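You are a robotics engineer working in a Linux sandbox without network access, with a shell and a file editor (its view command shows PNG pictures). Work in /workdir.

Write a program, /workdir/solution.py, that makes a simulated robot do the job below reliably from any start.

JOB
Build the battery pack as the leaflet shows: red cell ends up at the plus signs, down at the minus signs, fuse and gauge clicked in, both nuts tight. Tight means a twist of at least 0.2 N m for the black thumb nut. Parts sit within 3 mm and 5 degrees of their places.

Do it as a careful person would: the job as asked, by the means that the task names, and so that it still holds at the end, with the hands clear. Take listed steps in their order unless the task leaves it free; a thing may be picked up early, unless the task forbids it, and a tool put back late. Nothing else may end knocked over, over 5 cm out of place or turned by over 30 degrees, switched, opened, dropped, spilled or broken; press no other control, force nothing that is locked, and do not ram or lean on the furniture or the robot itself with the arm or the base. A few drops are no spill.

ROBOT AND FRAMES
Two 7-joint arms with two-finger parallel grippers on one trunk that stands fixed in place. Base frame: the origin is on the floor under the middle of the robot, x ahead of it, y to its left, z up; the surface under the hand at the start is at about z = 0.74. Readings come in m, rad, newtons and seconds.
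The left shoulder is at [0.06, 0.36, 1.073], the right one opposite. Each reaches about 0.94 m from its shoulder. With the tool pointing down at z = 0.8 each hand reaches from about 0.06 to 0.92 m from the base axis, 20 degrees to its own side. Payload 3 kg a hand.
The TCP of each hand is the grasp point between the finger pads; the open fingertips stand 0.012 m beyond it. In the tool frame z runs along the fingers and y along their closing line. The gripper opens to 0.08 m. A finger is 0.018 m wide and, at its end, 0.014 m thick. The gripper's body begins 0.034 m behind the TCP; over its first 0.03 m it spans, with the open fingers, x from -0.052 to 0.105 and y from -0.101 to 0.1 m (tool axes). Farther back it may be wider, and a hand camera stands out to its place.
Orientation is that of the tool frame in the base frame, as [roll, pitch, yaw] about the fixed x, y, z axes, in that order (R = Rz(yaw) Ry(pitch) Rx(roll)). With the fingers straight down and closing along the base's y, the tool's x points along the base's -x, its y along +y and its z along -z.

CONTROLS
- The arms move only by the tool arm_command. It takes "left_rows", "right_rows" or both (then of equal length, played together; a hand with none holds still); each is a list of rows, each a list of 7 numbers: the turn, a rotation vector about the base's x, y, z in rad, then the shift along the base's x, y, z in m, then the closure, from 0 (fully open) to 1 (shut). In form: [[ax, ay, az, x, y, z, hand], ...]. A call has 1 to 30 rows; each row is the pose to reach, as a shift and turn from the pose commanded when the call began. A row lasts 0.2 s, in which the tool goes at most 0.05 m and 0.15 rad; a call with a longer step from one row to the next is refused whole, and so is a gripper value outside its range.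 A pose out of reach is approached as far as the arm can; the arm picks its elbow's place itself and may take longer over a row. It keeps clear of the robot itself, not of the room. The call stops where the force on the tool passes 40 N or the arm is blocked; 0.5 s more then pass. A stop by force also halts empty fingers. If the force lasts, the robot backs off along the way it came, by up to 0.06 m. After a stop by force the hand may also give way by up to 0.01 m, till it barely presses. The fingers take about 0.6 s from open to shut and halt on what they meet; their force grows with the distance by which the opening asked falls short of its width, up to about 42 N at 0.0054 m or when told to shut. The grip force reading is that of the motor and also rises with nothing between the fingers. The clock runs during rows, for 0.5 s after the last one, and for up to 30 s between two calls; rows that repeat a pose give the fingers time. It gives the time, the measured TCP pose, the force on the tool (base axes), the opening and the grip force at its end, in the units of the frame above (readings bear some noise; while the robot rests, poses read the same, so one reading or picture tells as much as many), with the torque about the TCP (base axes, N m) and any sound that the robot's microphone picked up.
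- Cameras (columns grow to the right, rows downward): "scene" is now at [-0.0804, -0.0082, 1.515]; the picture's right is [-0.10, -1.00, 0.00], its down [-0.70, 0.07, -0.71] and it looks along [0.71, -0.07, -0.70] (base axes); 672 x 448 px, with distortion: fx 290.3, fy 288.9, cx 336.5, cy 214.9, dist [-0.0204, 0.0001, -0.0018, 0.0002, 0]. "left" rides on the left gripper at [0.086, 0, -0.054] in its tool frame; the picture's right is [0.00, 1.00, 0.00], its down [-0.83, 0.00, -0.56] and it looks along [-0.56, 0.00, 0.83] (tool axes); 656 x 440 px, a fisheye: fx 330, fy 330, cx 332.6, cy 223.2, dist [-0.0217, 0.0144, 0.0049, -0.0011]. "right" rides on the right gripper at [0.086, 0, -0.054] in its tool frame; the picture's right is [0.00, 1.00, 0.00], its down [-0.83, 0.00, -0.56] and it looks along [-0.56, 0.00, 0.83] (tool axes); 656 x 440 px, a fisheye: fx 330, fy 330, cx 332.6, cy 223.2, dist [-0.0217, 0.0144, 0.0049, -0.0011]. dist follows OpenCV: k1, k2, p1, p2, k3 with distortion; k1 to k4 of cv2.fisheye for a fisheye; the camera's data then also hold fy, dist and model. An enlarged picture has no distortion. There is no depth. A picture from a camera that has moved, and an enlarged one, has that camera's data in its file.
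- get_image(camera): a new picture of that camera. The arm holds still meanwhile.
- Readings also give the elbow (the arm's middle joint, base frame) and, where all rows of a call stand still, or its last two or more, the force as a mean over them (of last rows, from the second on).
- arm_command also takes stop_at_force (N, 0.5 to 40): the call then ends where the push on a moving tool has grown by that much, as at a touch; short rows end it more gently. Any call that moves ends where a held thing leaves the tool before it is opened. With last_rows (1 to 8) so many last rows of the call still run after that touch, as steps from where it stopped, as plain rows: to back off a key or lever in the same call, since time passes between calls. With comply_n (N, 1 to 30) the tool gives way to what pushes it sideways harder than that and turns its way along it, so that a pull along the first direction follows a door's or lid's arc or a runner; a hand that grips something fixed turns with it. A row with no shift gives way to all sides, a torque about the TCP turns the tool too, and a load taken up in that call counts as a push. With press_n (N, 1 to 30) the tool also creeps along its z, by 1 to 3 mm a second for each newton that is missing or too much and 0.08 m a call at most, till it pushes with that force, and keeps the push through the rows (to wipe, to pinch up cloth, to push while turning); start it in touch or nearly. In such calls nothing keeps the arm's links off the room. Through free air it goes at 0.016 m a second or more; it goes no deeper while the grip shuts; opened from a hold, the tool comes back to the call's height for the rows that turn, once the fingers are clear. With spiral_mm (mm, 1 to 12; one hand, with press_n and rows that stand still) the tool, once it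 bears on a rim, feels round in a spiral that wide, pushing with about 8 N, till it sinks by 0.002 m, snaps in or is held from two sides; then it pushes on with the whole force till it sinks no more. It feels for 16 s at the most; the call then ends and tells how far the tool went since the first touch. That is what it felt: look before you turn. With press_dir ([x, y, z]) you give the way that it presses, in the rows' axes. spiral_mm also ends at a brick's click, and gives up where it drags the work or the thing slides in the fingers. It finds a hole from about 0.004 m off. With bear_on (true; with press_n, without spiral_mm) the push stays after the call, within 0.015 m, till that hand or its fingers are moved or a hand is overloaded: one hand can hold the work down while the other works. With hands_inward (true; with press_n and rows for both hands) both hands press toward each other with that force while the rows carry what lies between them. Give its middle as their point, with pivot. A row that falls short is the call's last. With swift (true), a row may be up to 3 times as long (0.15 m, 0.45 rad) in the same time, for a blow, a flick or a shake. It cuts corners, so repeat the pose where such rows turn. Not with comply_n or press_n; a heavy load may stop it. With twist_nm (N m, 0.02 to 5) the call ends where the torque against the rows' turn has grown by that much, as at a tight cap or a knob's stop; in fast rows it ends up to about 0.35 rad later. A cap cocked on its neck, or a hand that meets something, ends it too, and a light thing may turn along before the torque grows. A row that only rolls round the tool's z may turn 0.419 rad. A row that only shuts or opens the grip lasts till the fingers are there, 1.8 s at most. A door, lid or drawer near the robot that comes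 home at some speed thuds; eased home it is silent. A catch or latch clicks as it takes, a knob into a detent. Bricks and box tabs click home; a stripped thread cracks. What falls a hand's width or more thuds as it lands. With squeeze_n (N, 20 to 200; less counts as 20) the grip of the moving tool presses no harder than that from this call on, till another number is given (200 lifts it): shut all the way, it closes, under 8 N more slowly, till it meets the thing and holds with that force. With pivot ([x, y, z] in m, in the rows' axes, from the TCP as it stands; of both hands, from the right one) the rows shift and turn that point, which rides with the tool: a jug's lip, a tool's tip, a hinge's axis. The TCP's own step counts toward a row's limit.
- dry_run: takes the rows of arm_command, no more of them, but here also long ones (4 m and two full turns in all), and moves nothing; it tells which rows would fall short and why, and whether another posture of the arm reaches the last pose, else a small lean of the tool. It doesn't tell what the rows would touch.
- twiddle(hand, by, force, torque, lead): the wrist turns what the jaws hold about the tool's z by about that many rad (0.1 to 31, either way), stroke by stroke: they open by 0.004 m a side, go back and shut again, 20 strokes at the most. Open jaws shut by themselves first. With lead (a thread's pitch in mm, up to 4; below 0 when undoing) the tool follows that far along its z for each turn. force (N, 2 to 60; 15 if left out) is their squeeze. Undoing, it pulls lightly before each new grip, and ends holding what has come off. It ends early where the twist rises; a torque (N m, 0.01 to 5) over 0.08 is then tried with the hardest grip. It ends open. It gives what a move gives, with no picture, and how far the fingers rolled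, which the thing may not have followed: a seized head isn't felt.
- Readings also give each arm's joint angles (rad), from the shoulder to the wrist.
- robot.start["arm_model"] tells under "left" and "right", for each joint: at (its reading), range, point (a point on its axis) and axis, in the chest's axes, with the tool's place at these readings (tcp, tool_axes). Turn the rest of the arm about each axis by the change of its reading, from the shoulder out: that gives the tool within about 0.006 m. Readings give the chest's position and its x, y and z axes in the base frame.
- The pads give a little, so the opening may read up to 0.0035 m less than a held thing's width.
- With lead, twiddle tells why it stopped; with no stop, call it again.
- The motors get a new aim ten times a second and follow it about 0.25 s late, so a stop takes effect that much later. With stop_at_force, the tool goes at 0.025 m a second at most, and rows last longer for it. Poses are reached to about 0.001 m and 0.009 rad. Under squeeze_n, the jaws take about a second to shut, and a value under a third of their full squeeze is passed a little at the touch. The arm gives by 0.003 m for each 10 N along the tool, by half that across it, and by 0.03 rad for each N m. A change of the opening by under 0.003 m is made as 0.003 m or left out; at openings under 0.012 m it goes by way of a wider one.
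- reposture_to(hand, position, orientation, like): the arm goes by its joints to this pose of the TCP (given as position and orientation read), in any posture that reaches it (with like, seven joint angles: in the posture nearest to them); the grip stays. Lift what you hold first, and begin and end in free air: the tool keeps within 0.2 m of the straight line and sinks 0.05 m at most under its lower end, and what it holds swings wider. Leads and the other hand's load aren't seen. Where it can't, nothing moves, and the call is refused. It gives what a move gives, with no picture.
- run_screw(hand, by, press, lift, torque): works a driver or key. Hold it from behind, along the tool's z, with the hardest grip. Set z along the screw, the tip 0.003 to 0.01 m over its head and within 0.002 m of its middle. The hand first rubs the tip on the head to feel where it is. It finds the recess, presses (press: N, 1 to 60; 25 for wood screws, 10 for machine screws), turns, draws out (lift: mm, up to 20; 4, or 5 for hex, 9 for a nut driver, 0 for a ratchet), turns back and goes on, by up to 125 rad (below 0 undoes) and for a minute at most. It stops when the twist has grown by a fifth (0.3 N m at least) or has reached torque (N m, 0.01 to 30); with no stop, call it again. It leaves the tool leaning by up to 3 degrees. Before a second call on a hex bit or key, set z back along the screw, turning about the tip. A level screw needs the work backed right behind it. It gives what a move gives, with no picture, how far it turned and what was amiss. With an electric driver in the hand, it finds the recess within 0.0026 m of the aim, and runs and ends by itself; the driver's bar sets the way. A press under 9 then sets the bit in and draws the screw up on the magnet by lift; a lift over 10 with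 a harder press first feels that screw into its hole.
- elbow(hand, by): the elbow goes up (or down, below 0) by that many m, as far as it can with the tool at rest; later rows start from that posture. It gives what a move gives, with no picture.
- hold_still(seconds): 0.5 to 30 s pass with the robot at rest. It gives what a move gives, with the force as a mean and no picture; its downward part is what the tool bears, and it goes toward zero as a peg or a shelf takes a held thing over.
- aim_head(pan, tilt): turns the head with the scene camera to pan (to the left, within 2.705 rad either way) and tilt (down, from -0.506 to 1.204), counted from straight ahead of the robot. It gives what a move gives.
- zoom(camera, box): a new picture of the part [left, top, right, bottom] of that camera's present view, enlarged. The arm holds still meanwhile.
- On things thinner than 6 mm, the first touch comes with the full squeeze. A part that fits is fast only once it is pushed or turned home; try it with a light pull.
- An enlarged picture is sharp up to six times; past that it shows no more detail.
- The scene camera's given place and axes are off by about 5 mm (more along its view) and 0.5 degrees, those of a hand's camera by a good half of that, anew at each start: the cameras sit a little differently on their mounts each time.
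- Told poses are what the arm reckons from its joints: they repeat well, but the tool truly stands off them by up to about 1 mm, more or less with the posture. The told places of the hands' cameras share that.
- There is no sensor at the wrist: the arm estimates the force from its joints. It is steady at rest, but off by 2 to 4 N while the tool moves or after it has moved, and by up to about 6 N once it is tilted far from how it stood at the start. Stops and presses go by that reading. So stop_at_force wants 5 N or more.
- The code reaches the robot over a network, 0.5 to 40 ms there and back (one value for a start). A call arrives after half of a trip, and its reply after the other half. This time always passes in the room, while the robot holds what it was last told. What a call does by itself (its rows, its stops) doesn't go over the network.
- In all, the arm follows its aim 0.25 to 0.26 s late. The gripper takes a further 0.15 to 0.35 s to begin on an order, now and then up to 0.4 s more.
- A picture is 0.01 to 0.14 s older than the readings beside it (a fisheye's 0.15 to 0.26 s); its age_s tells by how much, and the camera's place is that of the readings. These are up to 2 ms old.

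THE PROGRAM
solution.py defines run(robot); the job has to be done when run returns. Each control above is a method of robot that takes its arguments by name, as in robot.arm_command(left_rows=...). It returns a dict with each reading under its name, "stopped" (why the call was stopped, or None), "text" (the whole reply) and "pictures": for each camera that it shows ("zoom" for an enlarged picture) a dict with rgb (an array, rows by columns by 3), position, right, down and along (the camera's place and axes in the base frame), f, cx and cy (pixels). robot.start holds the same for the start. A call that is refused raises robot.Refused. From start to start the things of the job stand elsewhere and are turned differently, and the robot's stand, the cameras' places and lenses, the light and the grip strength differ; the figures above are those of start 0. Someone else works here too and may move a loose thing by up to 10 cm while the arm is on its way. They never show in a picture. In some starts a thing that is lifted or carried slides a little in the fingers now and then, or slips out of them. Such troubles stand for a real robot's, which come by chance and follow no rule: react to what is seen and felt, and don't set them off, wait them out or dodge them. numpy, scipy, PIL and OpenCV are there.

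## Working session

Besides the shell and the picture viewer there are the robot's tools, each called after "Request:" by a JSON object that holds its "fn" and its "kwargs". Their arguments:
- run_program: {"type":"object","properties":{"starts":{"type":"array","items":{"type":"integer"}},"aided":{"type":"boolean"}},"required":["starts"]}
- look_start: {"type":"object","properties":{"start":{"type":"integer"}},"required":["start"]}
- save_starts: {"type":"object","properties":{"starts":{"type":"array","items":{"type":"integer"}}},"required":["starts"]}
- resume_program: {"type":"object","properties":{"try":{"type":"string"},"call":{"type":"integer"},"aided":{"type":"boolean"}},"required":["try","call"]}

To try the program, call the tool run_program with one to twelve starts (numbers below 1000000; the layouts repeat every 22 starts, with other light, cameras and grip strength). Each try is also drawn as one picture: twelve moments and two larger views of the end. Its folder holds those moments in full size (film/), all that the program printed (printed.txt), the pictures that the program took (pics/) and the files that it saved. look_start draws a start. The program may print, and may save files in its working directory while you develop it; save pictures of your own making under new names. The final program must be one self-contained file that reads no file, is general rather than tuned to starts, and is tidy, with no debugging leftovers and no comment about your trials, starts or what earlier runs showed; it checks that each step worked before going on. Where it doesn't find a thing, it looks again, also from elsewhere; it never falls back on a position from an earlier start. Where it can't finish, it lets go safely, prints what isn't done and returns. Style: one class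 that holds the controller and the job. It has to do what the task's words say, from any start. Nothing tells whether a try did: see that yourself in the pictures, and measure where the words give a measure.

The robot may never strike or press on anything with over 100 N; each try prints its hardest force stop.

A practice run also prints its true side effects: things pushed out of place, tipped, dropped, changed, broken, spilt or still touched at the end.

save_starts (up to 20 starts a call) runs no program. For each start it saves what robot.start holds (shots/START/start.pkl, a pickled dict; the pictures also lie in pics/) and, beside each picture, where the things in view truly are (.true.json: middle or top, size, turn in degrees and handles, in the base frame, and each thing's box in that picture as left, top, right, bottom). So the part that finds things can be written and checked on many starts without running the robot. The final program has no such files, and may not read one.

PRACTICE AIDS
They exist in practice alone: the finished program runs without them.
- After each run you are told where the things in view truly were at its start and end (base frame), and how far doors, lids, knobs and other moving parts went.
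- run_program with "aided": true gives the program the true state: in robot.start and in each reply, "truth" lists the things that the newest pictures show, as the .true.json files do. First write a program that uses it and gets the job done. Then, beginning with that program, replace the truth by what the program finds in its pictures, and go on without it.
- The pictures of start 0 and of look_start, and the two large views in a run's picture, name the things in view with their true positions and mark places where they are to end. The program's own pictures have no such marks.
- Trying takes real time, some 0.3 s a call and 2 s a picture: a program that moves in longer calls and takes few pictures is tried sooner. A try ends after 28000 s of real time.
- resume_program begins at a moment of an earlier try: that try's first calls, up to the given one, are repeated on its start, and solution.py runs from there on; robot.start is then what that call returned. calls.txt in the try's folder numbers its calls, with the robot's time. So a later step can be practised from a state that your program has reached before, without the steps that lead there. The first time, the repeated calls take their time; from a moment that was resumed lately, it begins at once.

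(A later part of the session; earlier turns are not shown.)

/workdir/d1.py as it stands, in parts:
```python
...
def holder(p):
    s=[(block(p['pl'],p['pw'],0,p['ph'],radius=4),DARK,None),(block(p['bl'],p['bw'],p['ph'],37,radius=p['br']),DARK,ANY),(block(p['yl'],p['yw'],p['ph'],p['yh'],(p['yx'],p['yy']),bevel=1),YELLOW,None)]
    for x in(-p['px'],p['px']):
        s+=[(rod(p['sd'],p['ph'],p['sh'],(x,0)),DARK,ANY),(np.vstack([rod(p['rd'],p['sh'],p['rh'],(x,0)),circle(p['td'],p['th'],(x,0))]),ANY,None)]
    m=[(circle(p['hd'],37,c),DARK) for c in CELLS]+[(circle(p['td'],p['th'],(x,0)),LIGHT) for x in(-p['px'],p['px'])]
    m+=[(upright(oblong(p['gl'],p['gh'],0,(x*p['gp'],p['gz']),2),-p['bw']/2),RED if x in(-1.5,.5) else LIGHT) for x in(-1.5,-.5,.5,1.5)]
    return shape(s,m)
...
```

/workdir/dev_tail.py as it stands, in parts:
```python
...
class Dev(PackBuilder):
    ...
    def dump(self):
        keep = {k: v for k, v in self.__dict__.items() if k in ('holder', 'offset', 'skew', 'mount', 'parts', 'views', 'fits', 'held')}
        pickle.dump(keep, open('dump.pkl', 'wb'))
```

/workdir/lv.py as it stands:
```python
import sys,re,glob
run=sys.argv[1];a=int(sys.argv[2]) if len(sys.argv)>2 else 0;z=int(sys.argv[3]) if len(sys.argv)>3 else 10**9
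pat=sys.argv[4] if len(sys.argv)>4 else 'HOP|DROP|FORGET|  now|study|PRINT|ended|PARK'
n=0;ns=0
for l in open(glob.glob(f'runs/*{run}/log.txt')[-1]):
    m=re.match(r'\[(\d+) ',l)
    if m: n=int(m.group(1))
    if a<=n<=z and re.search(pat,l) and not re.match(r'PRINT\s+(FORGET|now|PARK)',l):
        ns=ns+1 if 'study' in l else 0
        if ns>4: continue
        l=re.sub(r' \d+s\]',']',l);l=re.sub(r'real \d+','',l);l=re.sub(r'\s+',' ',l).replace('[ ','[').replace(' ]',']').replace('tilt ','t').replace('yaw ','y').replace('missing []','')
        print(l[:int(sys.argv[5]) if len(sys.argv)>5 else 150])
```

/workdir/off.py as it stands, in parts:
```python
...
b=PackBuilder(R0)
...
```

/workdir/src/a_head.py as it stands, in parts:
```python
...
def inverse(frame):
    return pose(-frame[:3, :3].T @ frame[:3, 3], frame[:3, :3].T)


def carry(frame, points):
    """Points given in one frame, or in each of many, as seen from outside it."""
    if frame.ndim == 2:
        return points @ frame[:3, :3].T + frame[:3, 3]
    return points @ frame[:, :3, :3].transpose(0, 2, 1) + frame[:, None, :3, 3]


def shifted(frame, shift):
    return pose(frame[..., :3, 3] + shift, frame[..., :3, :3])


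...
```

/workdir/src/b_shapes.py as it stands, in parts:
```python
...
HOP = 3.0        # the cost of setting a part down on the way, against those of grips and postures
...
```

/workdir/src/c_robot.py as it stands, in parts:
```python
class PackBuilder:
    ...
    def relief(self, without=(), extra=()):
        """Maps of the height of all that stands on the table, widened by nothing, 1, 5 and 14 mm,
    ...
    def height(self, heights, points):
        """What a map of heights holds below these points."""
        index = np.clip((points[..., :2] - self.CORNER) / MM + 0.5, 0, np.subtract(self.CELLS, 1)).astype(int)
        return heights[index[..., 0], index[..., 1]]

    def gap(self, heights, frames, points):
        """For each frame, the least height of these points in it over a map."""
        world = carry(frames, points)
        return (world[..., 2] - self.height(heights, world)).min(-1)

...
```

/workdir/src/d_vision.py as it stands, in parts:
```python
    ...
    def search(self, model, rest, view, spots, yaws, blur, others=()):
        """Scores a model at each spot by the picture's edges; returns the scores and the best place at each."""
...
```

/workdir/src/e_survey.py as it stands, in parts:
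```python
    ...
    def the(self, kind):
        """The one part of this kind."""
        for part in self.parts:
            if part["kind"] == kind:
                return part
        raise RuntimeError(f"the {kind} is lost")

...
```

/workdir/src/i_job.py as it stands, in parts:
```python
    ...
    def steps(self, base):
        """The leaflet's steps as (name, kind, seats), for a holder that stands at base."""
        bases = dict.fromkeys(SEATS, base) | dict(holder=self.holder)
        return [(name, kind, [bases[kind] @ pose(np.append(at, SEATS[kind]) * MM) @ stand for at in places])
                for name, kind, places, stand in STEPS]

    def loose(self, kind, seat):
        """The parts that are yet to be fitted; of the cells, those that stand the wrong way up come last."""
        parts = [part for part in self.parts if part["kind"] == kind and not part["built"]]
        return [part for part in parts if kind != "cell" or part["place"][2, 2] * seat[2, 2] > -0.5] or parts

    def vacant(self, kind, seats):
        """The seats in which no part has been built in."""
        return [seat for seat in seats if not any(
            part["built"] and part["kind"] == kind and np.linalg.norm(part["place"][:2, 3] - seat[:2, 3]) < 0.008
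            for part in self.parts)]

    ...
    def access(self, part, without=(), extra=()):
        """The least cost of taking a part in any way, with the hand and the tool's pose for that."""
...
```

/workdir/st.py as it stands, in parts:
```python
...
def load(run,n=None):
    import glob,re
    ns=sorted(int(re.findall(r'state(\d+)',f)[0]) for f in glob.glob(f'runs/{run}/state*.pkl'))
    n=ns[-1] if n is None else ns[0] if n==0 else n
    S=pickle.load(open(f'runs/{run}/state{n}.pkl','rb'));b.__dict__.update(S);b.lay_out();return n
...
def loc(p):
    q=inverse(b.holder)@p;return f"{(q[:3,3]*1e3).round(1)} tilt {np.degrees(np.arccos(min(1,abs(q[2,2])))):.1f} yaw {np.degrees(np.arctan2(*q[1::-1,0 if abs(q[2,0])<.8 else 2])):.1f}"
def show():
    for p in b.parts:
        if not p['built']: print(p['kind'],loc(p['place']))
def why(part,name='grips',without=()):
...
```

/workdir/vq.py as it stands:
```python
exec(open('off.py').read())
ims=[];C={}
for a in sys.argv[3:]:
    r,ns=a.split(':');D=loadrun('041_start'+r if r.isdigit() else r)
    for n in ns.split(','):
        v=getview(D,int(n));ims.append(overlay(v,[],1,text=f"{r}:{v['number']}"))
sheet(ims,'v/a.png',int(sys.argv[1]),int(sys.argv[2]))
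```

```bash
cd /workdir && python lv.py 055_start91 40 210 "HOP|ended|FORGET|now|STOP|reply|PRINT|study|grip|locate|press|stoptext|repost|route|fit holder" 190 | cut -c1-230
```

```text
[48] study fuse [189.6 -74.4 3.2] t89.0 y-79.3 0.65 
[54] study gauge [379.4 -68.9 6.6] t89.5 y14.1 0.77 
[54] HOP cell right goal cost 0.00 lean 0 0 from [-280.6 -63.5 32.5] t0.0 y-0.0 
[62] grip cell v 62 best 0.77 n 1 moved [-0.3 0.3 0.4] [0.4 -0.2 -0.1] 
[62] fit holder v 62 0.85 moved [0.1 -0.1 -0.3] [0. -0. -0.] 
[67] locate v 67 0.90 [12.3 12.2 38.5] t0.1 y-30.1 off 0.39 
[67] ended [12.3 12.2 38.5] t0.1 y-30.1 built 
[67] HOP cell left goal cost 0.00 lean 0 0 from [-250.8 -29.2 32.5] t0.0 y90.0 
[76] grip cell v 76 best 0.77 n 1 moved [-0.1 -0.4 0.4] [0.4 -0.2 0.1] 
[76] fit holder v 76 0.86 moved [-0.5 -0.1 0.1] [-0. 0. -0.] 
[81] locate v 81 0.91 [12.1 -12.3 38.6] t0.2 y60.3 off 0.39 
[81] ended [12.1 -12.3 38.6] t0.2 y60.3 built 
[81] HOP cell right goal cost 0.00 lean 0 0 from [-103. -159.4 32.5] t0.0 y90.0 
[90] grip cell v 90 best 0.77 n 1 moved [-0.3 0.4 0.] [0.1 -0. -0.2] 
[90] fit holder v 90 0.83 moved [0.1 -0.2 0.2] [-0.1 -0.1 0.] 
[95] locate v 95 0.89 [-35.8 -11.6 38.5] t0.2 y105.8 off 0.47 
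[95] ended [-35.8 -11.6 38.5] t0.2 y105.8 built 
[95] HOP cell left goal cost 0.03 lean 7 7 from [-376.5 -153.8 32.5] t0.0 y90.0 
[104] grip cell v 104 best 0.82 n 1 moved [0.2 -0. 0.6] [0.4 0. 0.2] 
[104] fit holder v 104 0.66 moved [-0.3 0. 0.1] [-0.1 0. 0.] 
[109] locate v 109 0.92 [-36.4 11.9 38.4] t0.1 y30.1 off 0.40 
[109] ended [-36.4 11.9 38.4] t0.1 y30.1 built 
[109] HOP cell left goal cost 0.00 lean 0 0 from [-334.7 -63.8 32.] t0.0 y90.0 
[117] grip cell v 117 best 0.67 n 15 moved [1.1 0.1 -0.1] [0.2 -0.1 0.] 
[117] fit holder v 117 0.66 moved [-1.3 -0. 0.3] [-0. 0.4 -0.] 
[122] locate v 122 0.92 [-11.8 11.4 38.5] t0.4 y75.8 off 0.62 
[122] ended [-11.8 11.4 38.5] t0.4 y75.8 built 
[122] HOP cell right goal cost 0.00 lean 0 0 from [-226.9 -125.7 32.] t0.0 y90.0 
[131] grip cell v 131 best 0.75 n 1 moved [0.4 0.2 -0.5] [0.4 0. -0.2] 
[131] fit holder v 131 0.83 moved [0. -0. 0.] [-0. 0. 0.] 
[136] locate v 136 0.84 [-12. -12.3 38.1] t0.8 y74.6 off 0.42 
[136] ended [-12. -12.3 38.1] t0.8 y74.6 built 
[136] HOP cell left goal cost 0.01 lean 0 0 from [-172.8 -62.9 32.] t0.0 y90.0 
[145] grip cell v 145 best 0.76 n 1 moved [0.2 -0.1 -0.6] [0.3 -0.2 -0.1] 
[145] fit holder v 145 0.73 moved [-0.3 -0. 0.2] [0.1 0.2 0.1] 
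[150] locate v 150 0.90 [36.3 -12.1 38.5] t0.4 y134.7 off 0.32 
[150] ended [36.3 -12.1 38.5] t0.4 y134.7 built 
[150] HOP cell right goal cost 0.02 lean 7 7 from [-280.8 -125.9 32.] t0.0 y90.0 
[159] grip cell v 159 best 0.75 n 1 moved [0.8 0.5 -0.3] [0.2 -0.4 0.] 
[159] fit holder v 159 0.69 moved [-0.2 0.1 0.] [0. -0.1 -0.1] 
[164] locate v 164 0.92 [36.2 11.5 38.3] t1.2 y60.0 off 0.61 
[164] ended [36.2 11.5 38.3] t1.2 y60.0 built 
[164] HOP frame left goal cost 1.79 lean 8 7 from [-267.7 111.2 -2.9] t1.2 y94.7 
[173] grip frame v 173 best 0.89 n 1 moved [0.5 0.4 -0.1] [-0. 0.2 0.4] 
[173] fit holder v 173 0.35 moved [-0.5 0.1 -0.] [0. -0. -0.1] 
[175] stoptext stopped in row 27 (left hand): the force on the tool changed by as much as was asked; the commanded pose now lies on the row's line, as far along as the tool got 
[175] lower STOP short 8.35 xy [0.7 -0.4] F [-0.1 0.6 0.3] 
[176] press 8 {'spiral_mm': 3} moved [-4.9 0.7 0.9] F [2.9 -5.5 7.5] 
[178] grip frame v 178 best 0.90 n 1 moved [-0.5 -0.5 1.5] [-0. -0.7 -0.5] 
[178] fit holder v 178 0.85 moved [-0.3 -0.2 -0.4] [0. 0. -0.4] 
[180] lower STOP short 8.01 xy [0.8 -0.6] F [-1.5 0.9 -1.3] 
[181] press 8 {'spiral_mm': 3} moved [0.1 -0.3 -0.1] F [7.7 1.8 6.7] 
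[183] grip frame v 183 best 0.91 n 1 moved [0.9 0.5 0.2] [-0. -0.7 0.6] 
[183] fit holder v 183 0.85 moved [-0.4 -0.2 -0.2] [-0. 0.1 0.2] 
[185] lower STOP short 8.18 xy [0.9 -0.4] F [-0.1 0.3 0.5] 
[186] press 8 {'spiral_mm': 3} moved [-0.9 -0.9 0.3] F [3.6 -3.7 5.7] 
[189] grip frame v 189 best 0.89 n 35 moved [-3.1 -0.1 25.] [-1.5 -23.1 -0.2] 
[189] fit holder v 189 0.08 moved [-0.6 0.4 -0.2] [0. 0. -0.2] 
[192] press 8 {'spiral_mm': 3} moved [-0.5 -0.9 -3.7] F [-1.1 -3.7 2.] 
[194] reply: it sank and bears again, or is held from two sides {} 
[194] stoptext stopped in row 3 (left hand): it sank and bears again, or is held from two sides; the commanded pose is now the measured one 
[194] press 8 {'spiral_mm': 3} moved [-1.4 -2.4 -5.] F [0.3 -3.1 -4.2] 
[196] press 8 {'spiral_mm': 3} moved [-0.4 0.2 -3.5] F [0.6 -5.6 0.4] 
PRINT the frame does not go in 
[197] route left False [6.2, 6.2, 6.2, 6.2, 6.2, 6.2, 6.2, 6.2, 6.2, 6.2, 6.2, 6.2, 6.2, 6.2, 6.2, 6.2, 6.2, 6.2, 6.2, 6.2, 6.2, 6.2, 6.2, 6.2, 6.2, 6.2, 6.2, 6.2, 6.2, 6.2, 6.2, 6.2, 6.2, 6
[197] route left False [6.2, 6.2, 6.2, 6.2, 6.2, 6.2, 6.2, 6.2, 6.2, 6.2, 6.2, 6.2, 6.2, 6.2, 6.2, 6.2, 6.2, 6.2, 6.2, 6.2, 6.2, 6.2, 6.2, 6.2, 6.2, 6.2, 6.2, 6.2, 6.2, 6.2, 6.2, 6.2, 6.2, 6
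PRINT Stopped: it found no way there; nothing moved. Not done: frame, link plates, board, fuse, gauge, hood, thumb nuts. 
[199] route left False [2.2, 2.2, 2.2, 2.2, 2.2, 2.2, 2.2, 2.2, 2.2, 2.2, 2.2, 2.2, 2.2, 2.2, 2.2, 2.2, 2.2, 2.2, 2.2, 2.2, 2.2, 2.2, 2.2, 2.2, 2.2, 2.2, 2.2, 2.2, 2.2, 2.2, 2.2, 2.2, 2.2, 2
[199] route left False [2.2, 2.2, 2.2, 2.2, 2.2, 2.2, 2.2, 2.2, 2.2, 2.2, 2.2, 2.2, 2.2, 2.2, 2.2, 2.2, 2.2, 2.2, 2.2, 2.2, 2.2, 2.2, 2.2, 2.2, 2.2, 2.2, 2.2, 2.2, 2.2, 2.2, 2.2, 2.2, 2.2, 2
[201] reposture_to left 0.18 [-0.1 -0.5 -0.1 2.7 -0.1 1. -0.1] tool moved 630.30 
PRINT sim 491 calls 206 room (0.14, 119) offset [-0.6 0.8 0.7] 
```

View /workdir/runs/055_start91/film.png

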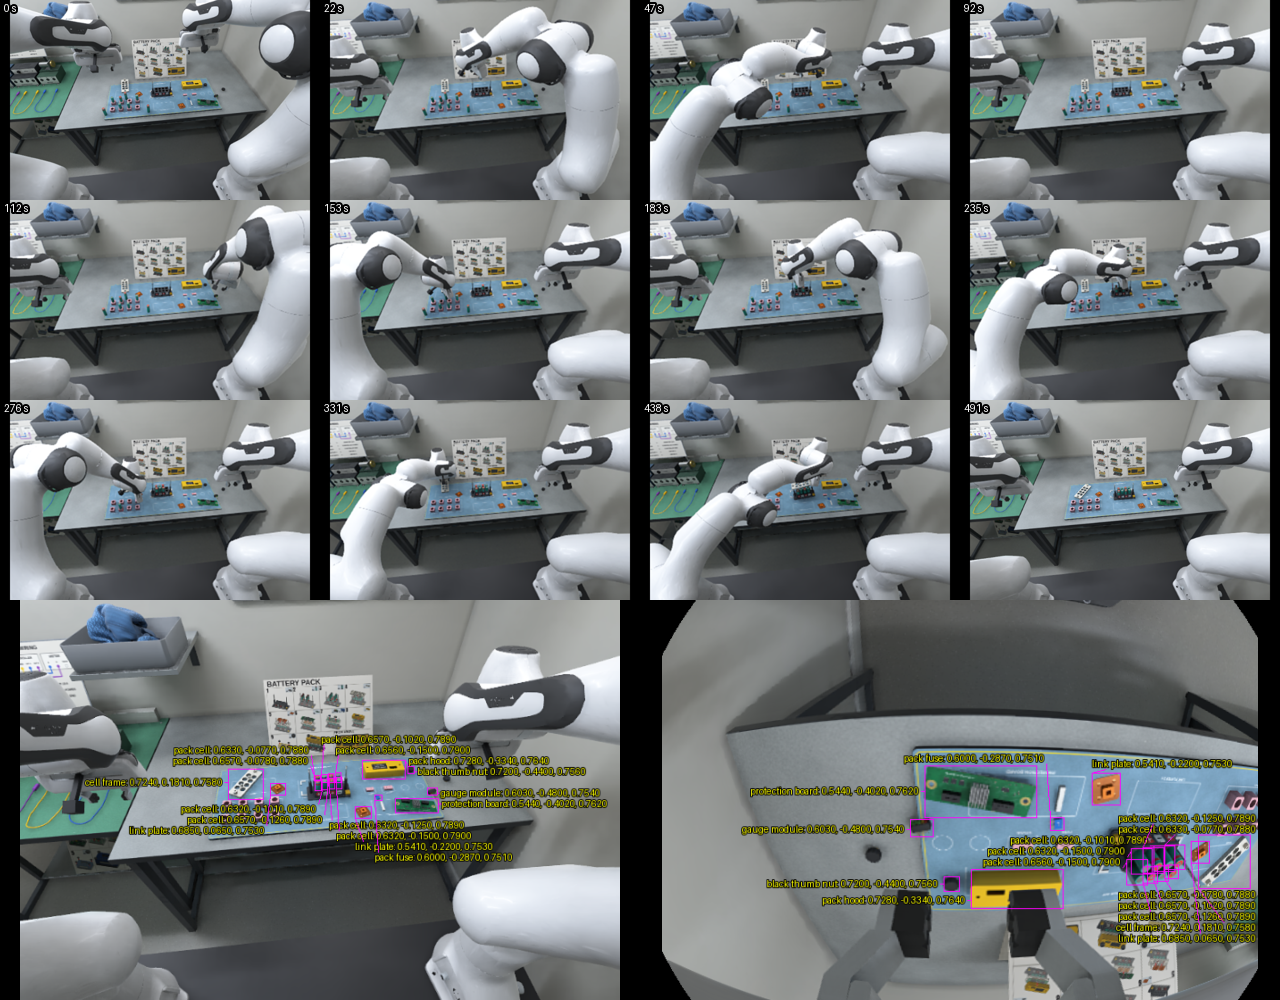

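```bash
cd /workdir && export OMP_NUM_THREADS=1; python vq.py 3 430 055_start91:164,173,178,183,189,150;  python lv.py 055_start91 164 200 "" 220 | grep -v route
```

```text
[164] locate v 164 0.92 [36.2 11.5 38.3] t1.2 y60.0 off 0.61 
[164] ended [36.2 11.5 38.3] t1.2 y60.0 built 
[164] STATE 164 
[164] HOP frame left goal cost 1.79 lean 8 7 from [-267.7 111.2 -2.9] t1.2 y94.7 
[167] fit frame v 167 0.90 moved [-0.2 1.2 2.9] [0.8 0.8 -0.1] 
[169] lower short -0.03 xy [0.4 0.] F [1.4 0.2 -0.3] 
[170] lower short -0.23 xy [0.2 0.4] F [0.1 -0.6 0.] 
[171] jaws 0.00 -> 53.60 
[173] grip frame v 173 best 0.89 n 1 moved [0.5 0.4 -0.1] [-0. 0.2 0.4] 
[173] fit holder v 173 0.35 moved [-0.5 0.1 -0.] [0. -0. -0.1] 
[175] stoptext stopped in row 27 (left hand): the force on the tool changed by as much as was asked; the commanded pose now lies on the row's line, as far along as the tool got 
[175] lower STOP short 8.35 xy [0.7 -0.4] F [-0.1 0.6 0.3] 
[176] press 8 {'spiral_mm': 3} moved [-4.9 0.7 0.9] F [2.9 -5.5 7.5] 
[178] grip frame v 178 best 0.90 n 1 moved [-0.5 -0.5 1.5] [-0. -0.7 -0.5] 
[178] fit holder v 178 0.85 moved [-0.3 -0.2 -0.4] [0. 0. -0.4] 
[180] lower STOP short 8.01 xy [0.8 -0.6] F [-1.5 0.9 -1.3] 
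[181] press 8 {'spiral_mm': 3} moved [0.1 -0.3 -0.1] F [7.7 1.8 6.7] 
[183] grip frame v 183 best 0.91 n 1 moved [0.9 0.5 0.2] [-0. -0.7 0.6] 
[183] fit holder v 183 0.85 moved [-0.4 -0.2 -0.2] [-0. 0.1 0.2] 
[185] lower STOP short 8.18 xy [0.9 -0.4] F [-0.1 0.3 0.5] 
[186] press 8 {'spiral_mm': 3} moved [-0.9 -0.9 0.3] F [3.6 -3.7 5.7] 
[189] grip frame v 189 best 0.89 n 35 moved [-3.1 -0.1 25.] [-1.5 -23.1 -0.2] 
[189] fit holder v 189 0.08 moved [-0.6 0.4 -0.2] [0. 0. -0.2] 
[191] lower short 65.80 xy [-27.5 3.6] F [0.7 -2.2 0.9] 
[192] press 8 {'spiral_mm': 3} moved [-0.5 -0.9 -3.7] F [-1.1 -3.7 2.] 
[193] lower short 59.60 xy [-0.5 -0.4] F [0.1 -3.2 2.4] 
[194] reply: it sank and bears again, or is held from two sides {} 
[194] stoptext stopped in row 3 (left hand): it sank and bears again, or is held from two sides; the commanded pose is now the measured one 
[194] press 8 {'spiral_mm': 3} moved [-1.4 -2.4 -5.] F [0.3 -3.1 -4.2] 
[195] lower short 54.50 xy [-1.1 -0.2] F [2.2 -6.9 0.] 
[196] press 8 {'spiral_mm': 3} moved [-0.4 0.2 -3.5] F [0.6 -5.6 0.4] 
PRINT the frame does not go in 
[197] PARK 
PRINT Stopped: it found no way there; nothing moved. Not done: frame, link plates, board, fuse, gauge, hood, thumb nuts. 
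[199] PARK 
```

View /workdir/v/a.png

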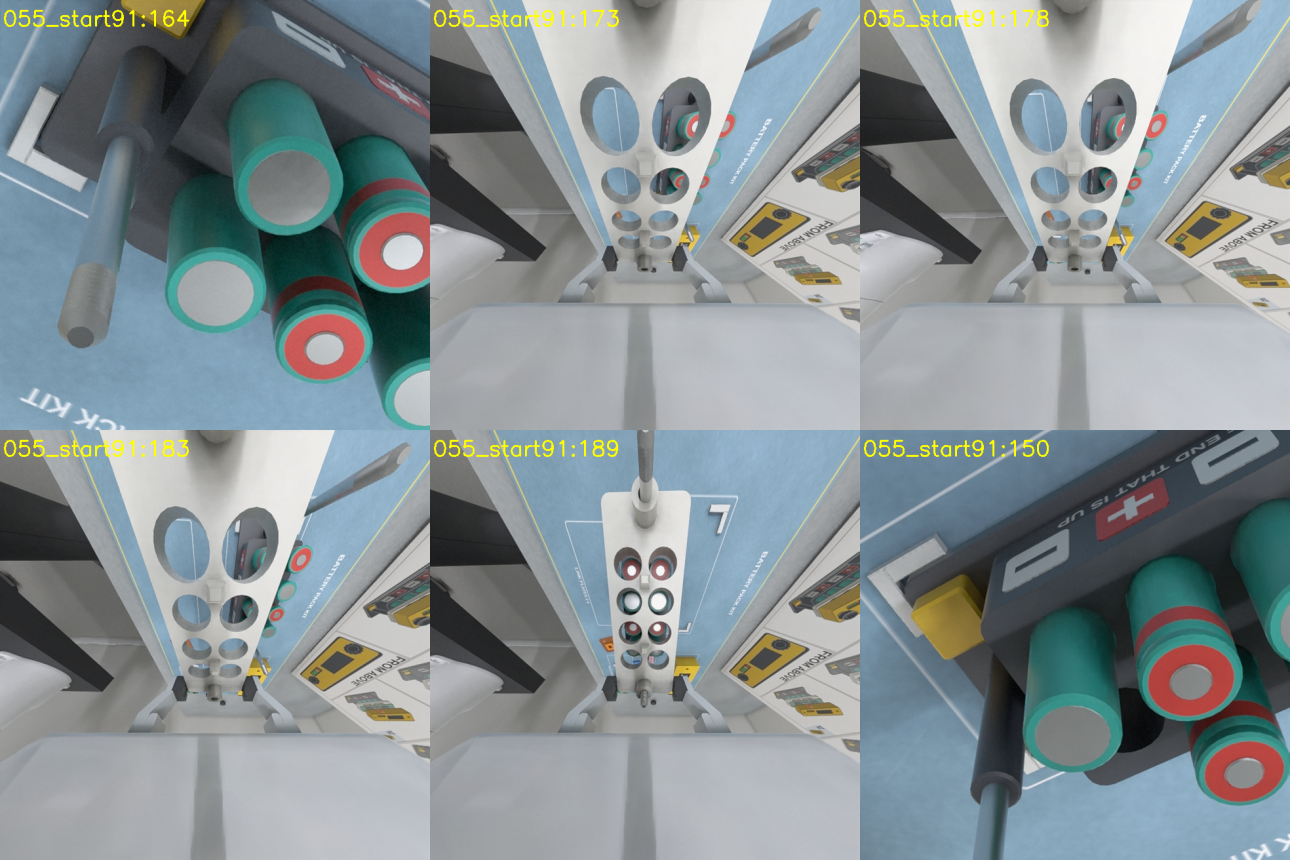

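```bash
cd /workdir && cat > h1.py <<'E'
import glob,re,collections
out=collections.defaultdict(list)
for f in sorted(glob.glob('runs/04[1-9]_*/log.txt')+glob.glob('runs/05*/log.txt')):
    L=open(f).read().split('] HOP ')[1:]
    for h in L:
        w=h.split()
        if w[2]!='goal' or w[0] not in('frame','hood','board','link','cell'): continue
        after=h.split('jaws 0.00',1)
        if len(after)<2: continue
        ev=re.findall(r'lower (STOP)? *short (-?[\d.]+)|press 8 .*?moved \[(.*?)\]',after[1])
        cost=float(w[w.index('cost')+1])
        bad=any(e[2] for e in ev)
        out[w[0]].append((bad,cost))
        if bad and w[0]!='cell': print(f.split('/')[1],w[0],w[1],cost,'lean',w[w.index('lean')+1:w.index('lean')+3],[('L'+e[1]) if e[1] else 'P'+e[2].split()[-1] for e in ev],re.findall(r'ended .*',h)[:1])
for k,v in out.items(): print(k,len(v),sum(b for b,c in v),sorted(round(c,1) for b,c in v if c>.7 and k!='cell' and k!='link'))
E
python h1.py | cut -c1-260
```

```text
041_start51 board right 0.05 lean ['7', '0'] ['L34.68', 'P-36.4'] ['ended [ 1.   1.3 80.2] tilt 0.2 yaw 0.2 built']
041_start51 hood right 0.0 lean ['0', '0'] ['L37.11', 'P-27.', 'L10.61', 'P-0.5', 'L36.14', 'P-14.9', 'L21.24', 'P0.', 'L35.46', 'P-29.7', 'L5.96', 'P-0.1', 'L29.71', 'P-22.2', 'L8.51', 'P-3.2', 'L4.71', 'P-0.8'] []
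041_start53 hood right 2.79 lean ['30', '30'] ['L25.86', 'P-0.7', 'L25.05', 'P-1.2', 'L26.19', 'P-0.1', 'L25.61', 'P-1.1', 'L17.20'] ['ended [218.6  59.8   0. ] tilt 0.0 yaw 0.2 ']
041_start53 hood right 0.12 lean ['7', '7'] ['L26.04', 'P-0.5', 'L25.83', 'P-1.', 'L25.05', 'P-0.3', 'L26.04', 'P-1.2', 'L16.43'] ['ended [ -59.2 -109.7    0. ] tilt 0.0 yaw 31.6 ']
041_start53 hood right 0.44 lean ['0', '0'] ['L26.27', 'P-0.5', 'L26.00', 'P-0.3', 'L26.04', 'P-0.2', 'L26.10', 'P-1.2', 'L15.97'] ['ended [159.8  49.8   0. ] tilt 0.0 yaw -29.2 ']
041_start53 hood right 0.0 lean ['0', '0'] ['L26.58', 'P-0.6', 'L25.50', 'P-1.1', 'L25.95', 'P-0.3', 'L26.39', 'P-0.2', 'L15.87'] ['ended [160.   50.9   0. ] tilt 0.0 yaw -29.8 ']
041_start53 hood right 3.12 lean ['31', '30'] ['L25.81', 'P0.', 'L25.86', 'P-1.4', 'L34.33', 'P-8.8', 'L25.73', 'P-1.8', 'L36.59', 'P-11.7', 'L24.89', 'P-0.7', 'L16.77'] ['ended [219.6  60.5   0. ] tilt 0.0 yaw -0.8 ']
041_start53 hood right 0.12 lean ['7', '7'] ['L25.48', 'P-0.5', 'L36.17', 'P-13.', 'L23.17', 'P0.1', 'L35.12', 'P-11.7', 'L23.52', 'P-0.7', 'L36.19', 'P-13.1', 'L23.09', 'P-0.3', 'L14.35'] ['ended [ -60.4 -109.5   -3.5] tilt 0.6 yaw 29.9 ']
041_start53 hood left 0.03 lean ['6', '7'] ['L25.21', 'P-0.1', 'L25.43', 'P-0.3', 'L25.36', 'P0.2', 'L25.60', 'P-0.6', 'L16.62'] ['ended [-239.4   49.4    0. ] tilt 0.0 yaw 61.9 ']
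041_start53 hood left 0.13 lean ['0', '0'] ['L24.94', 'P-0.4', 'L25.17', 'P-0.2', 'L25.15', 'P-0.5', 'L25.20', 'P-0.2', 'L16.50'] ['ended [-239.6   49.2    0. ] tilt 0.0 yaw 31.1 ']
046_start68 link left 0.01 lean ['0', '0'] ['L5.75', 'P-5.4'] ['ended [-25.   -1.4  71.1] tilt 0.1 yaw 90.0 built']
046_start69 hood right 0.0 lean ['0', '0'] ['L29.88', 'P-30.8'] ['ended [ 1.8  0.2 77.9] tilt 0.1 yaw -0.1 built']
046_start75 board right 0.01 lean ['0', '0'] ['L7.45', 'P0.', 'L0.65'] ['ended [-0.4  0.2 80.7] tilt 0.0 yaw 0.3 built']
052_start19 hood right 0.99 lean ['30', '30'] ['L5.80', 'P-3.2', 'L2.60', 'P-1.'] ['ended [ 0.4 -0.3 77.8] tilt 0.1 yaw 0.2 built']
055_start91 frame left 1.79 lean ['8', '7'] ['L8.35', 'P0.9', 'L8.01', 'P-0.1', 'L8.18', 'P0.3', 'L65.80', 'P-3.7', 'L59.60', 'P-5.', 'L54.50', 'P-3.5', 'L0.97'] []
cell 472 14 []
frame 58 1 [1.3, 1.4, 1.8, 3.9, 4.5, 4.5, 4.5, 4.7, 4.9, 4.9, 4.9, 5.2, 6.2, 6.2, 6.9]
link 121 1 []
board 59 2 [0.9, 1.1, 1.1, 1.7, 1.7, 1.7, 1.7, 2.0, 2.0, 2.0]
hood 69 11 [0.7, 0.9, 0.9, 1.0, 1.0, 1.0, 1.8, 1.8, 2.1, 2.3, 2.5, 2.5, 2.5, 2.8, 3.1]
```

```bash
cd /workdir && export OMP_NUM_THREADS=1; cat > g3.py <<'E'
exec(open('st.py').read())
run='055_start98';load(run);print(b.holder[:3,3]);show();print('leaflet',loc(b.leaflet[1]))
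f=b.the('fuse')
why(f);why(f,'rough')
print(b.access(f)[:2], b.access(f,[p for p in b.parts if not p['built']])[:2],b.access(f,b.parts)[:2])
E
python g3.py; python vq.py 2 500 055_start98:229,231
```

```text
[0.77 0.05 0.75]
hood [311.4  86.5   0. ] tilt 0.0 yaw 156.0
nut [296.  -37.6   0. ] tilt 0.0 yaw 93.4
nut [349.6 -87.2   0. ] tilt 0.0 yaw 100.6
gauge [400.2 -34.    1.7] tilt 81.6 yaw -150.6
fuse [95.5 94.4  2.7] tilt 90.0 yaw 98.6
leaflet [-49.7 200.2  -5.1] tilt 0.4 yaw 1.5
left grips reach 0 of 32 []
right grips reach 0 of 32 []
left rough reach 0 of 112 []
right rough reach 3 of 112 ['L38 s0.8 f0.9 p-71.3', 'L46 s5.8 f0.9 p-74.1', 'L46 s0.7 f0.9 p-74.2']
(np.float64(inf), 'left') (np.float64(inf), 'left') (np.float64(7.451821682447499), 'right')
```

View /workdir/runs/055_start98/film.png

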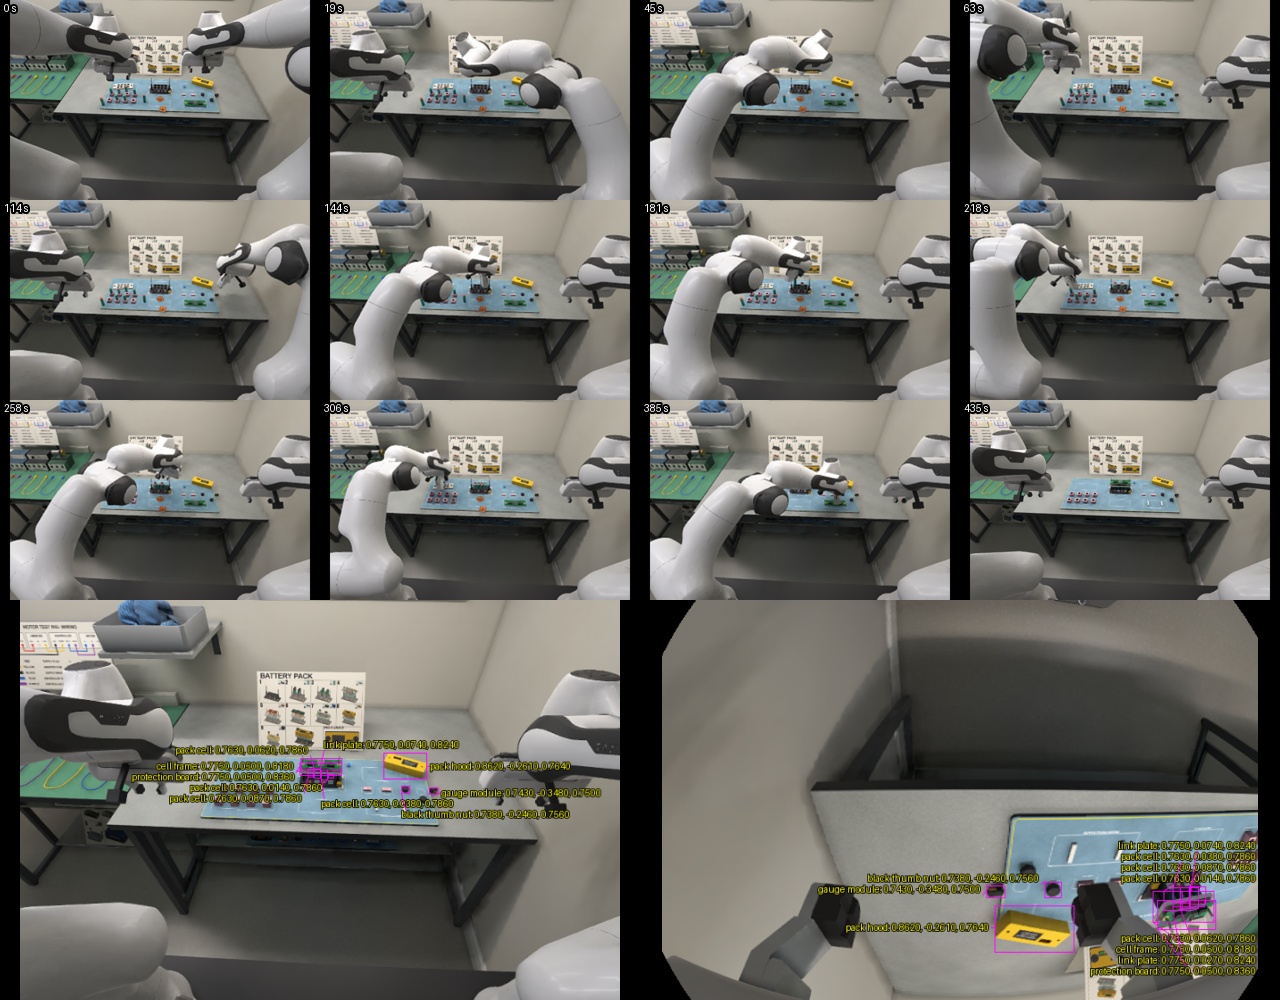

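```bash
cd /workdir && cat q3.py; grep -h -A12 "FORGET" runs/04[1-9]*/log.txt runs/05*/log.txt >/dev/null; python - <<'E'
import glob,re,numpy as np
n=0
for f in sorted(glob.glob('/workdir/runs/04[1-9]_*/log.txt')+glob.glob('/workdir/runs/05*/log.txt')):
    s=open(f).read();n+=1
    for h in s.split('] HOP ')[1:]:
        m=re.search(r'PRINT FORGET (\w+) \[(.*?)\]',h);k=re.search(r'PRINT +now (\w+) \[(.*?)\]',h)
        if m and k and 'jaws 0.00' not in h[:m.start()]:
            a,b=[np.array(x[2].split(),float) for x in (m,k)]
            print(f.split('/')[-2],m[1],a,b,round(np.linalg.norm((a-b)[:2])))
print(n)
E
```

```text
__name__='x';exec(open('x3.py').read())
def pos(h,T):
    _,s,be,r,t=b.posture(h,T[None]);return f"[b{be[0]:.2f} r{r[0]:.0f} t{t[0]:.0f}]" if be[0]<.0 or r[0]>55 or t[0]+.5*r[0]>160 else ''
worst=[0]
def route(h,g,*a):
    ills.clear();r=rt(h,g,*a);worst[0]=max(worst[0],min(ills or [9]));return r
b.route=route
def perform(h,seats=()):
    h['put']=h['place']@inverse(h['part']['place'])@h['take'];kind=h['part']['kind'];a,z=pos(h['hand'],h['take']),pos(h['hand'],h['put']);w=[];rel=b.relief([h['part']]);b.surroundings=lambda h:rel
    for T,up in ((h['take'],.035),(h['put'],.02)):
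        worst[0]=0
        try: b.travel(h['hand'],shifted(T,up*Z));b.play(h['hand'],[T]);worst[0]=max(worst[0],np.linalg.norm((b.chain(h['hand'],Q[h['hand']])[0]-T)[:3,3])*1e3);b.play(h['hand'],[shifted(T,.045*Z)])
        except RuntimeError as e: pass
        w.append(round(worst[0],1))
    if a or z or max(w)>1.3 or (kind=='fuse' and h['purpose']=='nest') or ALL and(kind!='cell' or h['cost']>2): out.append(f"{kind[:3]}{h['hand'][0].upper()}{lean(h['take'])}{a}/{lean(h['put'])}{z}{'~'*int(h['rough'])}{'' if h['purpose']=='goal' else '>'+h['purpose'][0]}({h['cost']:.1f})"+(f"!{w[0]},{w[1]}" if max(w)>1.3 else ''))
    h['part'].update(place=b.resting(h,seats),built=h['purpose']=='goal');n[0]+=1
b.perform=perform;ALL=sys.argv[1]=='a'
for s in map(int,sys.argv[1+ALL:]):
    load(f'052_start{s}' if s>10 else f'046_start{s+66}',0);reset();b.held=dict.fromkeys(b.SIDES);t=time.time();out=[];n=[0];b.make_room()
    for step in range(len(STEPS)):
        try: b.carry_out(step)
        except RuntimeError as e:
            out.append(f'FAIL {e}');_,kind,seats=b.steps(b.holder)[step]
            for p,q in zip(b.loose(kind,seats[0]),b.vacant(kind,seats)): p.update(place=q,built=True)
    print(s,b.holder[:2,3].round(2),n[0],'hops',' '.join(out),flush=True)
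043_start44 hood [362.6  78.7  -0.9] [364.5 113.7   0. ] 35
046_start66 gauge [423.9 -70.1  -1.3] [ 434.4 -160.3   -1.3] 91
046_start67 fuse [127.8  81.2   2.6] [144.2  98.7   2.7] 24
046_start69 board [ 302.8 -130.5    4.2] [ 280.9 -153.7    5.6] 32
046_start74 fuse [197.7 -26.5   2.7] [189.5 -31.9   2.7] 10
046_start74 nut [393.4  53.1  -8. ] [392.4  52.5  -5.9] 1
052_start13 link [ 120.4 -151.     0. ] [  33.  -126.1    0. ] 91
054_start37 board [ 271.1 -134.1    6.9] [ 266.1 -104.5    7. ] 30
054_start38 gauge [ 46.9 159.2  31.8] [ 393.2 -124.6    3.3] 448
054_start42 frame [-300.1   75.9    0. ] [-338.5   27.8    0. ] 62
055_start89 link [21.1 83.3  0. ] [-54.4 101.9   0. ] 78
055_start92 link [  36.5 -109.2    0. ] [ 129.2 -104.4    0. ] 93
055_start93 hood [315.7  31.    0. ] [238.5  26.1   0. ] 77
055_start94 fuse [127.5 -72.    2.7] [116.7 -75.5   2.7] 11
055_start98 fuse [171.1  46.4   2.7] [95.5 94.4  2.7] 90
65
```

```bash
cd /workdir && export OMP_NUM_THREADS=1; cat > m1.py <<'E'
exec(open('st.py').read())
import copy
rng=np.random.default_rng(int(sys.argv[1]));bad=[];N=0
def stage(kind):
    for _,k,seats in b.steps(b.holder):
        if k==kind: return seats
        for seat in b.vacant(k,seats): b.loose(k,seat)[0].update(place=seat,built=True)
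for s in range(int(sys.argv[1]),22,2):
    load(f'052_start{s}' if s>10 else f'046_start{s+66}',0);P=copy.deepcopy(b.parts);row=[]
    for kind in ('frame','link','board','fuse','gauge','hood','nut'):
        b.parts=copy.deepcopy(P);seats=stage(kind);f=0;n=0
        for part in b.loose(kind,seats[0]):
            rel=b.relief([part]);old=part['place'];k=0
            for t in range(200):
                a=rng.uniform(0,6.28);p=shifted(old,rng.uniform(.025,.1)*np.array([np.cos(a),np.sin(a),0]));F=b.kinds[kind]
                pts=carry(p,F['skin']);fl=b.height(b.floor,pts)
                if (b.height(rel[5],pts)>b.holder[2,3]+.002).any() or (carry(inverse(b.holder),pts)[:,1]<-.22).any(): continue
                part['place']=shifted(p,-b.gap(b.floor,p,F['skin'])*Z);n+=1;k+=1
                if not np.isfinite(b.access(part,[q for q in b.parts if not q['built']])[0]):
                    f+=1;bad.append((s,kind,copy.deepcopy(b.parts),[q is part for q in b.parts].index(True)))
                if k==12//F['count']: break
            part['place']=old
        row.append(f'{kind} {f}/{n}' if f else '');N+=n
    print(s,b.holder[:2,3].round(2),*row,flush=True)
print(len(bad),N);pickle.dump(bad,open(f'bad{sys.argv[1]}.pkl','wb'))
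E
(python m1.py 0 > m0.txt & python m1.py 1 > m1.txt; wait); cat m0.txt m1.txt
```

```text
0 [ 0.78 -0.  ]  link 2/12    hood 1/12 
2 [0.73 0.  ]       
4 [ 0.82 -0.1 ] frame 3/12 link 6/12  fuse 1/12   
6 [ 0.77 -0.1 ] frame 3/12     hood 1/12 
8 [ 0.67 -0.05]       
10 [0.77 0.05]    fuse 1/12  hood 3/12 
12 [0.68 0.  ]       
14 [0.72 0.05]  link 1/12  fuse 3/12   
16 [ 0.67 -0.05]       
18 [ 0.77 -0.05]  link 3/12     
20 [0.73 0.  ]  link 2/12  fuse 1/12   
31 902
1 [0.78 0.  ]  link 5/12  fuse 7/12 gauge 2/12  nut 1/12
3 [ 0.67 -0.1 ]    fuse 1/12   
5 [ 0.78 -0.1 ]  link 3/12  fuse 1/12   nut 3/12
7 [ 0.67 -0.15]       
9 [ 0.72 -0.  ]       
11 [0.78 0.05]    fuse 5/12   
13 [ 0.73 -0.1 ]  link 1/12     
15 [0.72 0.05]       
17 [0.77 0.05]    fuse 1/12   
19 [ 0.82 -0.1 ]    fuse 6/12  hood 2/12 
21 [0.67 0.05]       
38 884
```

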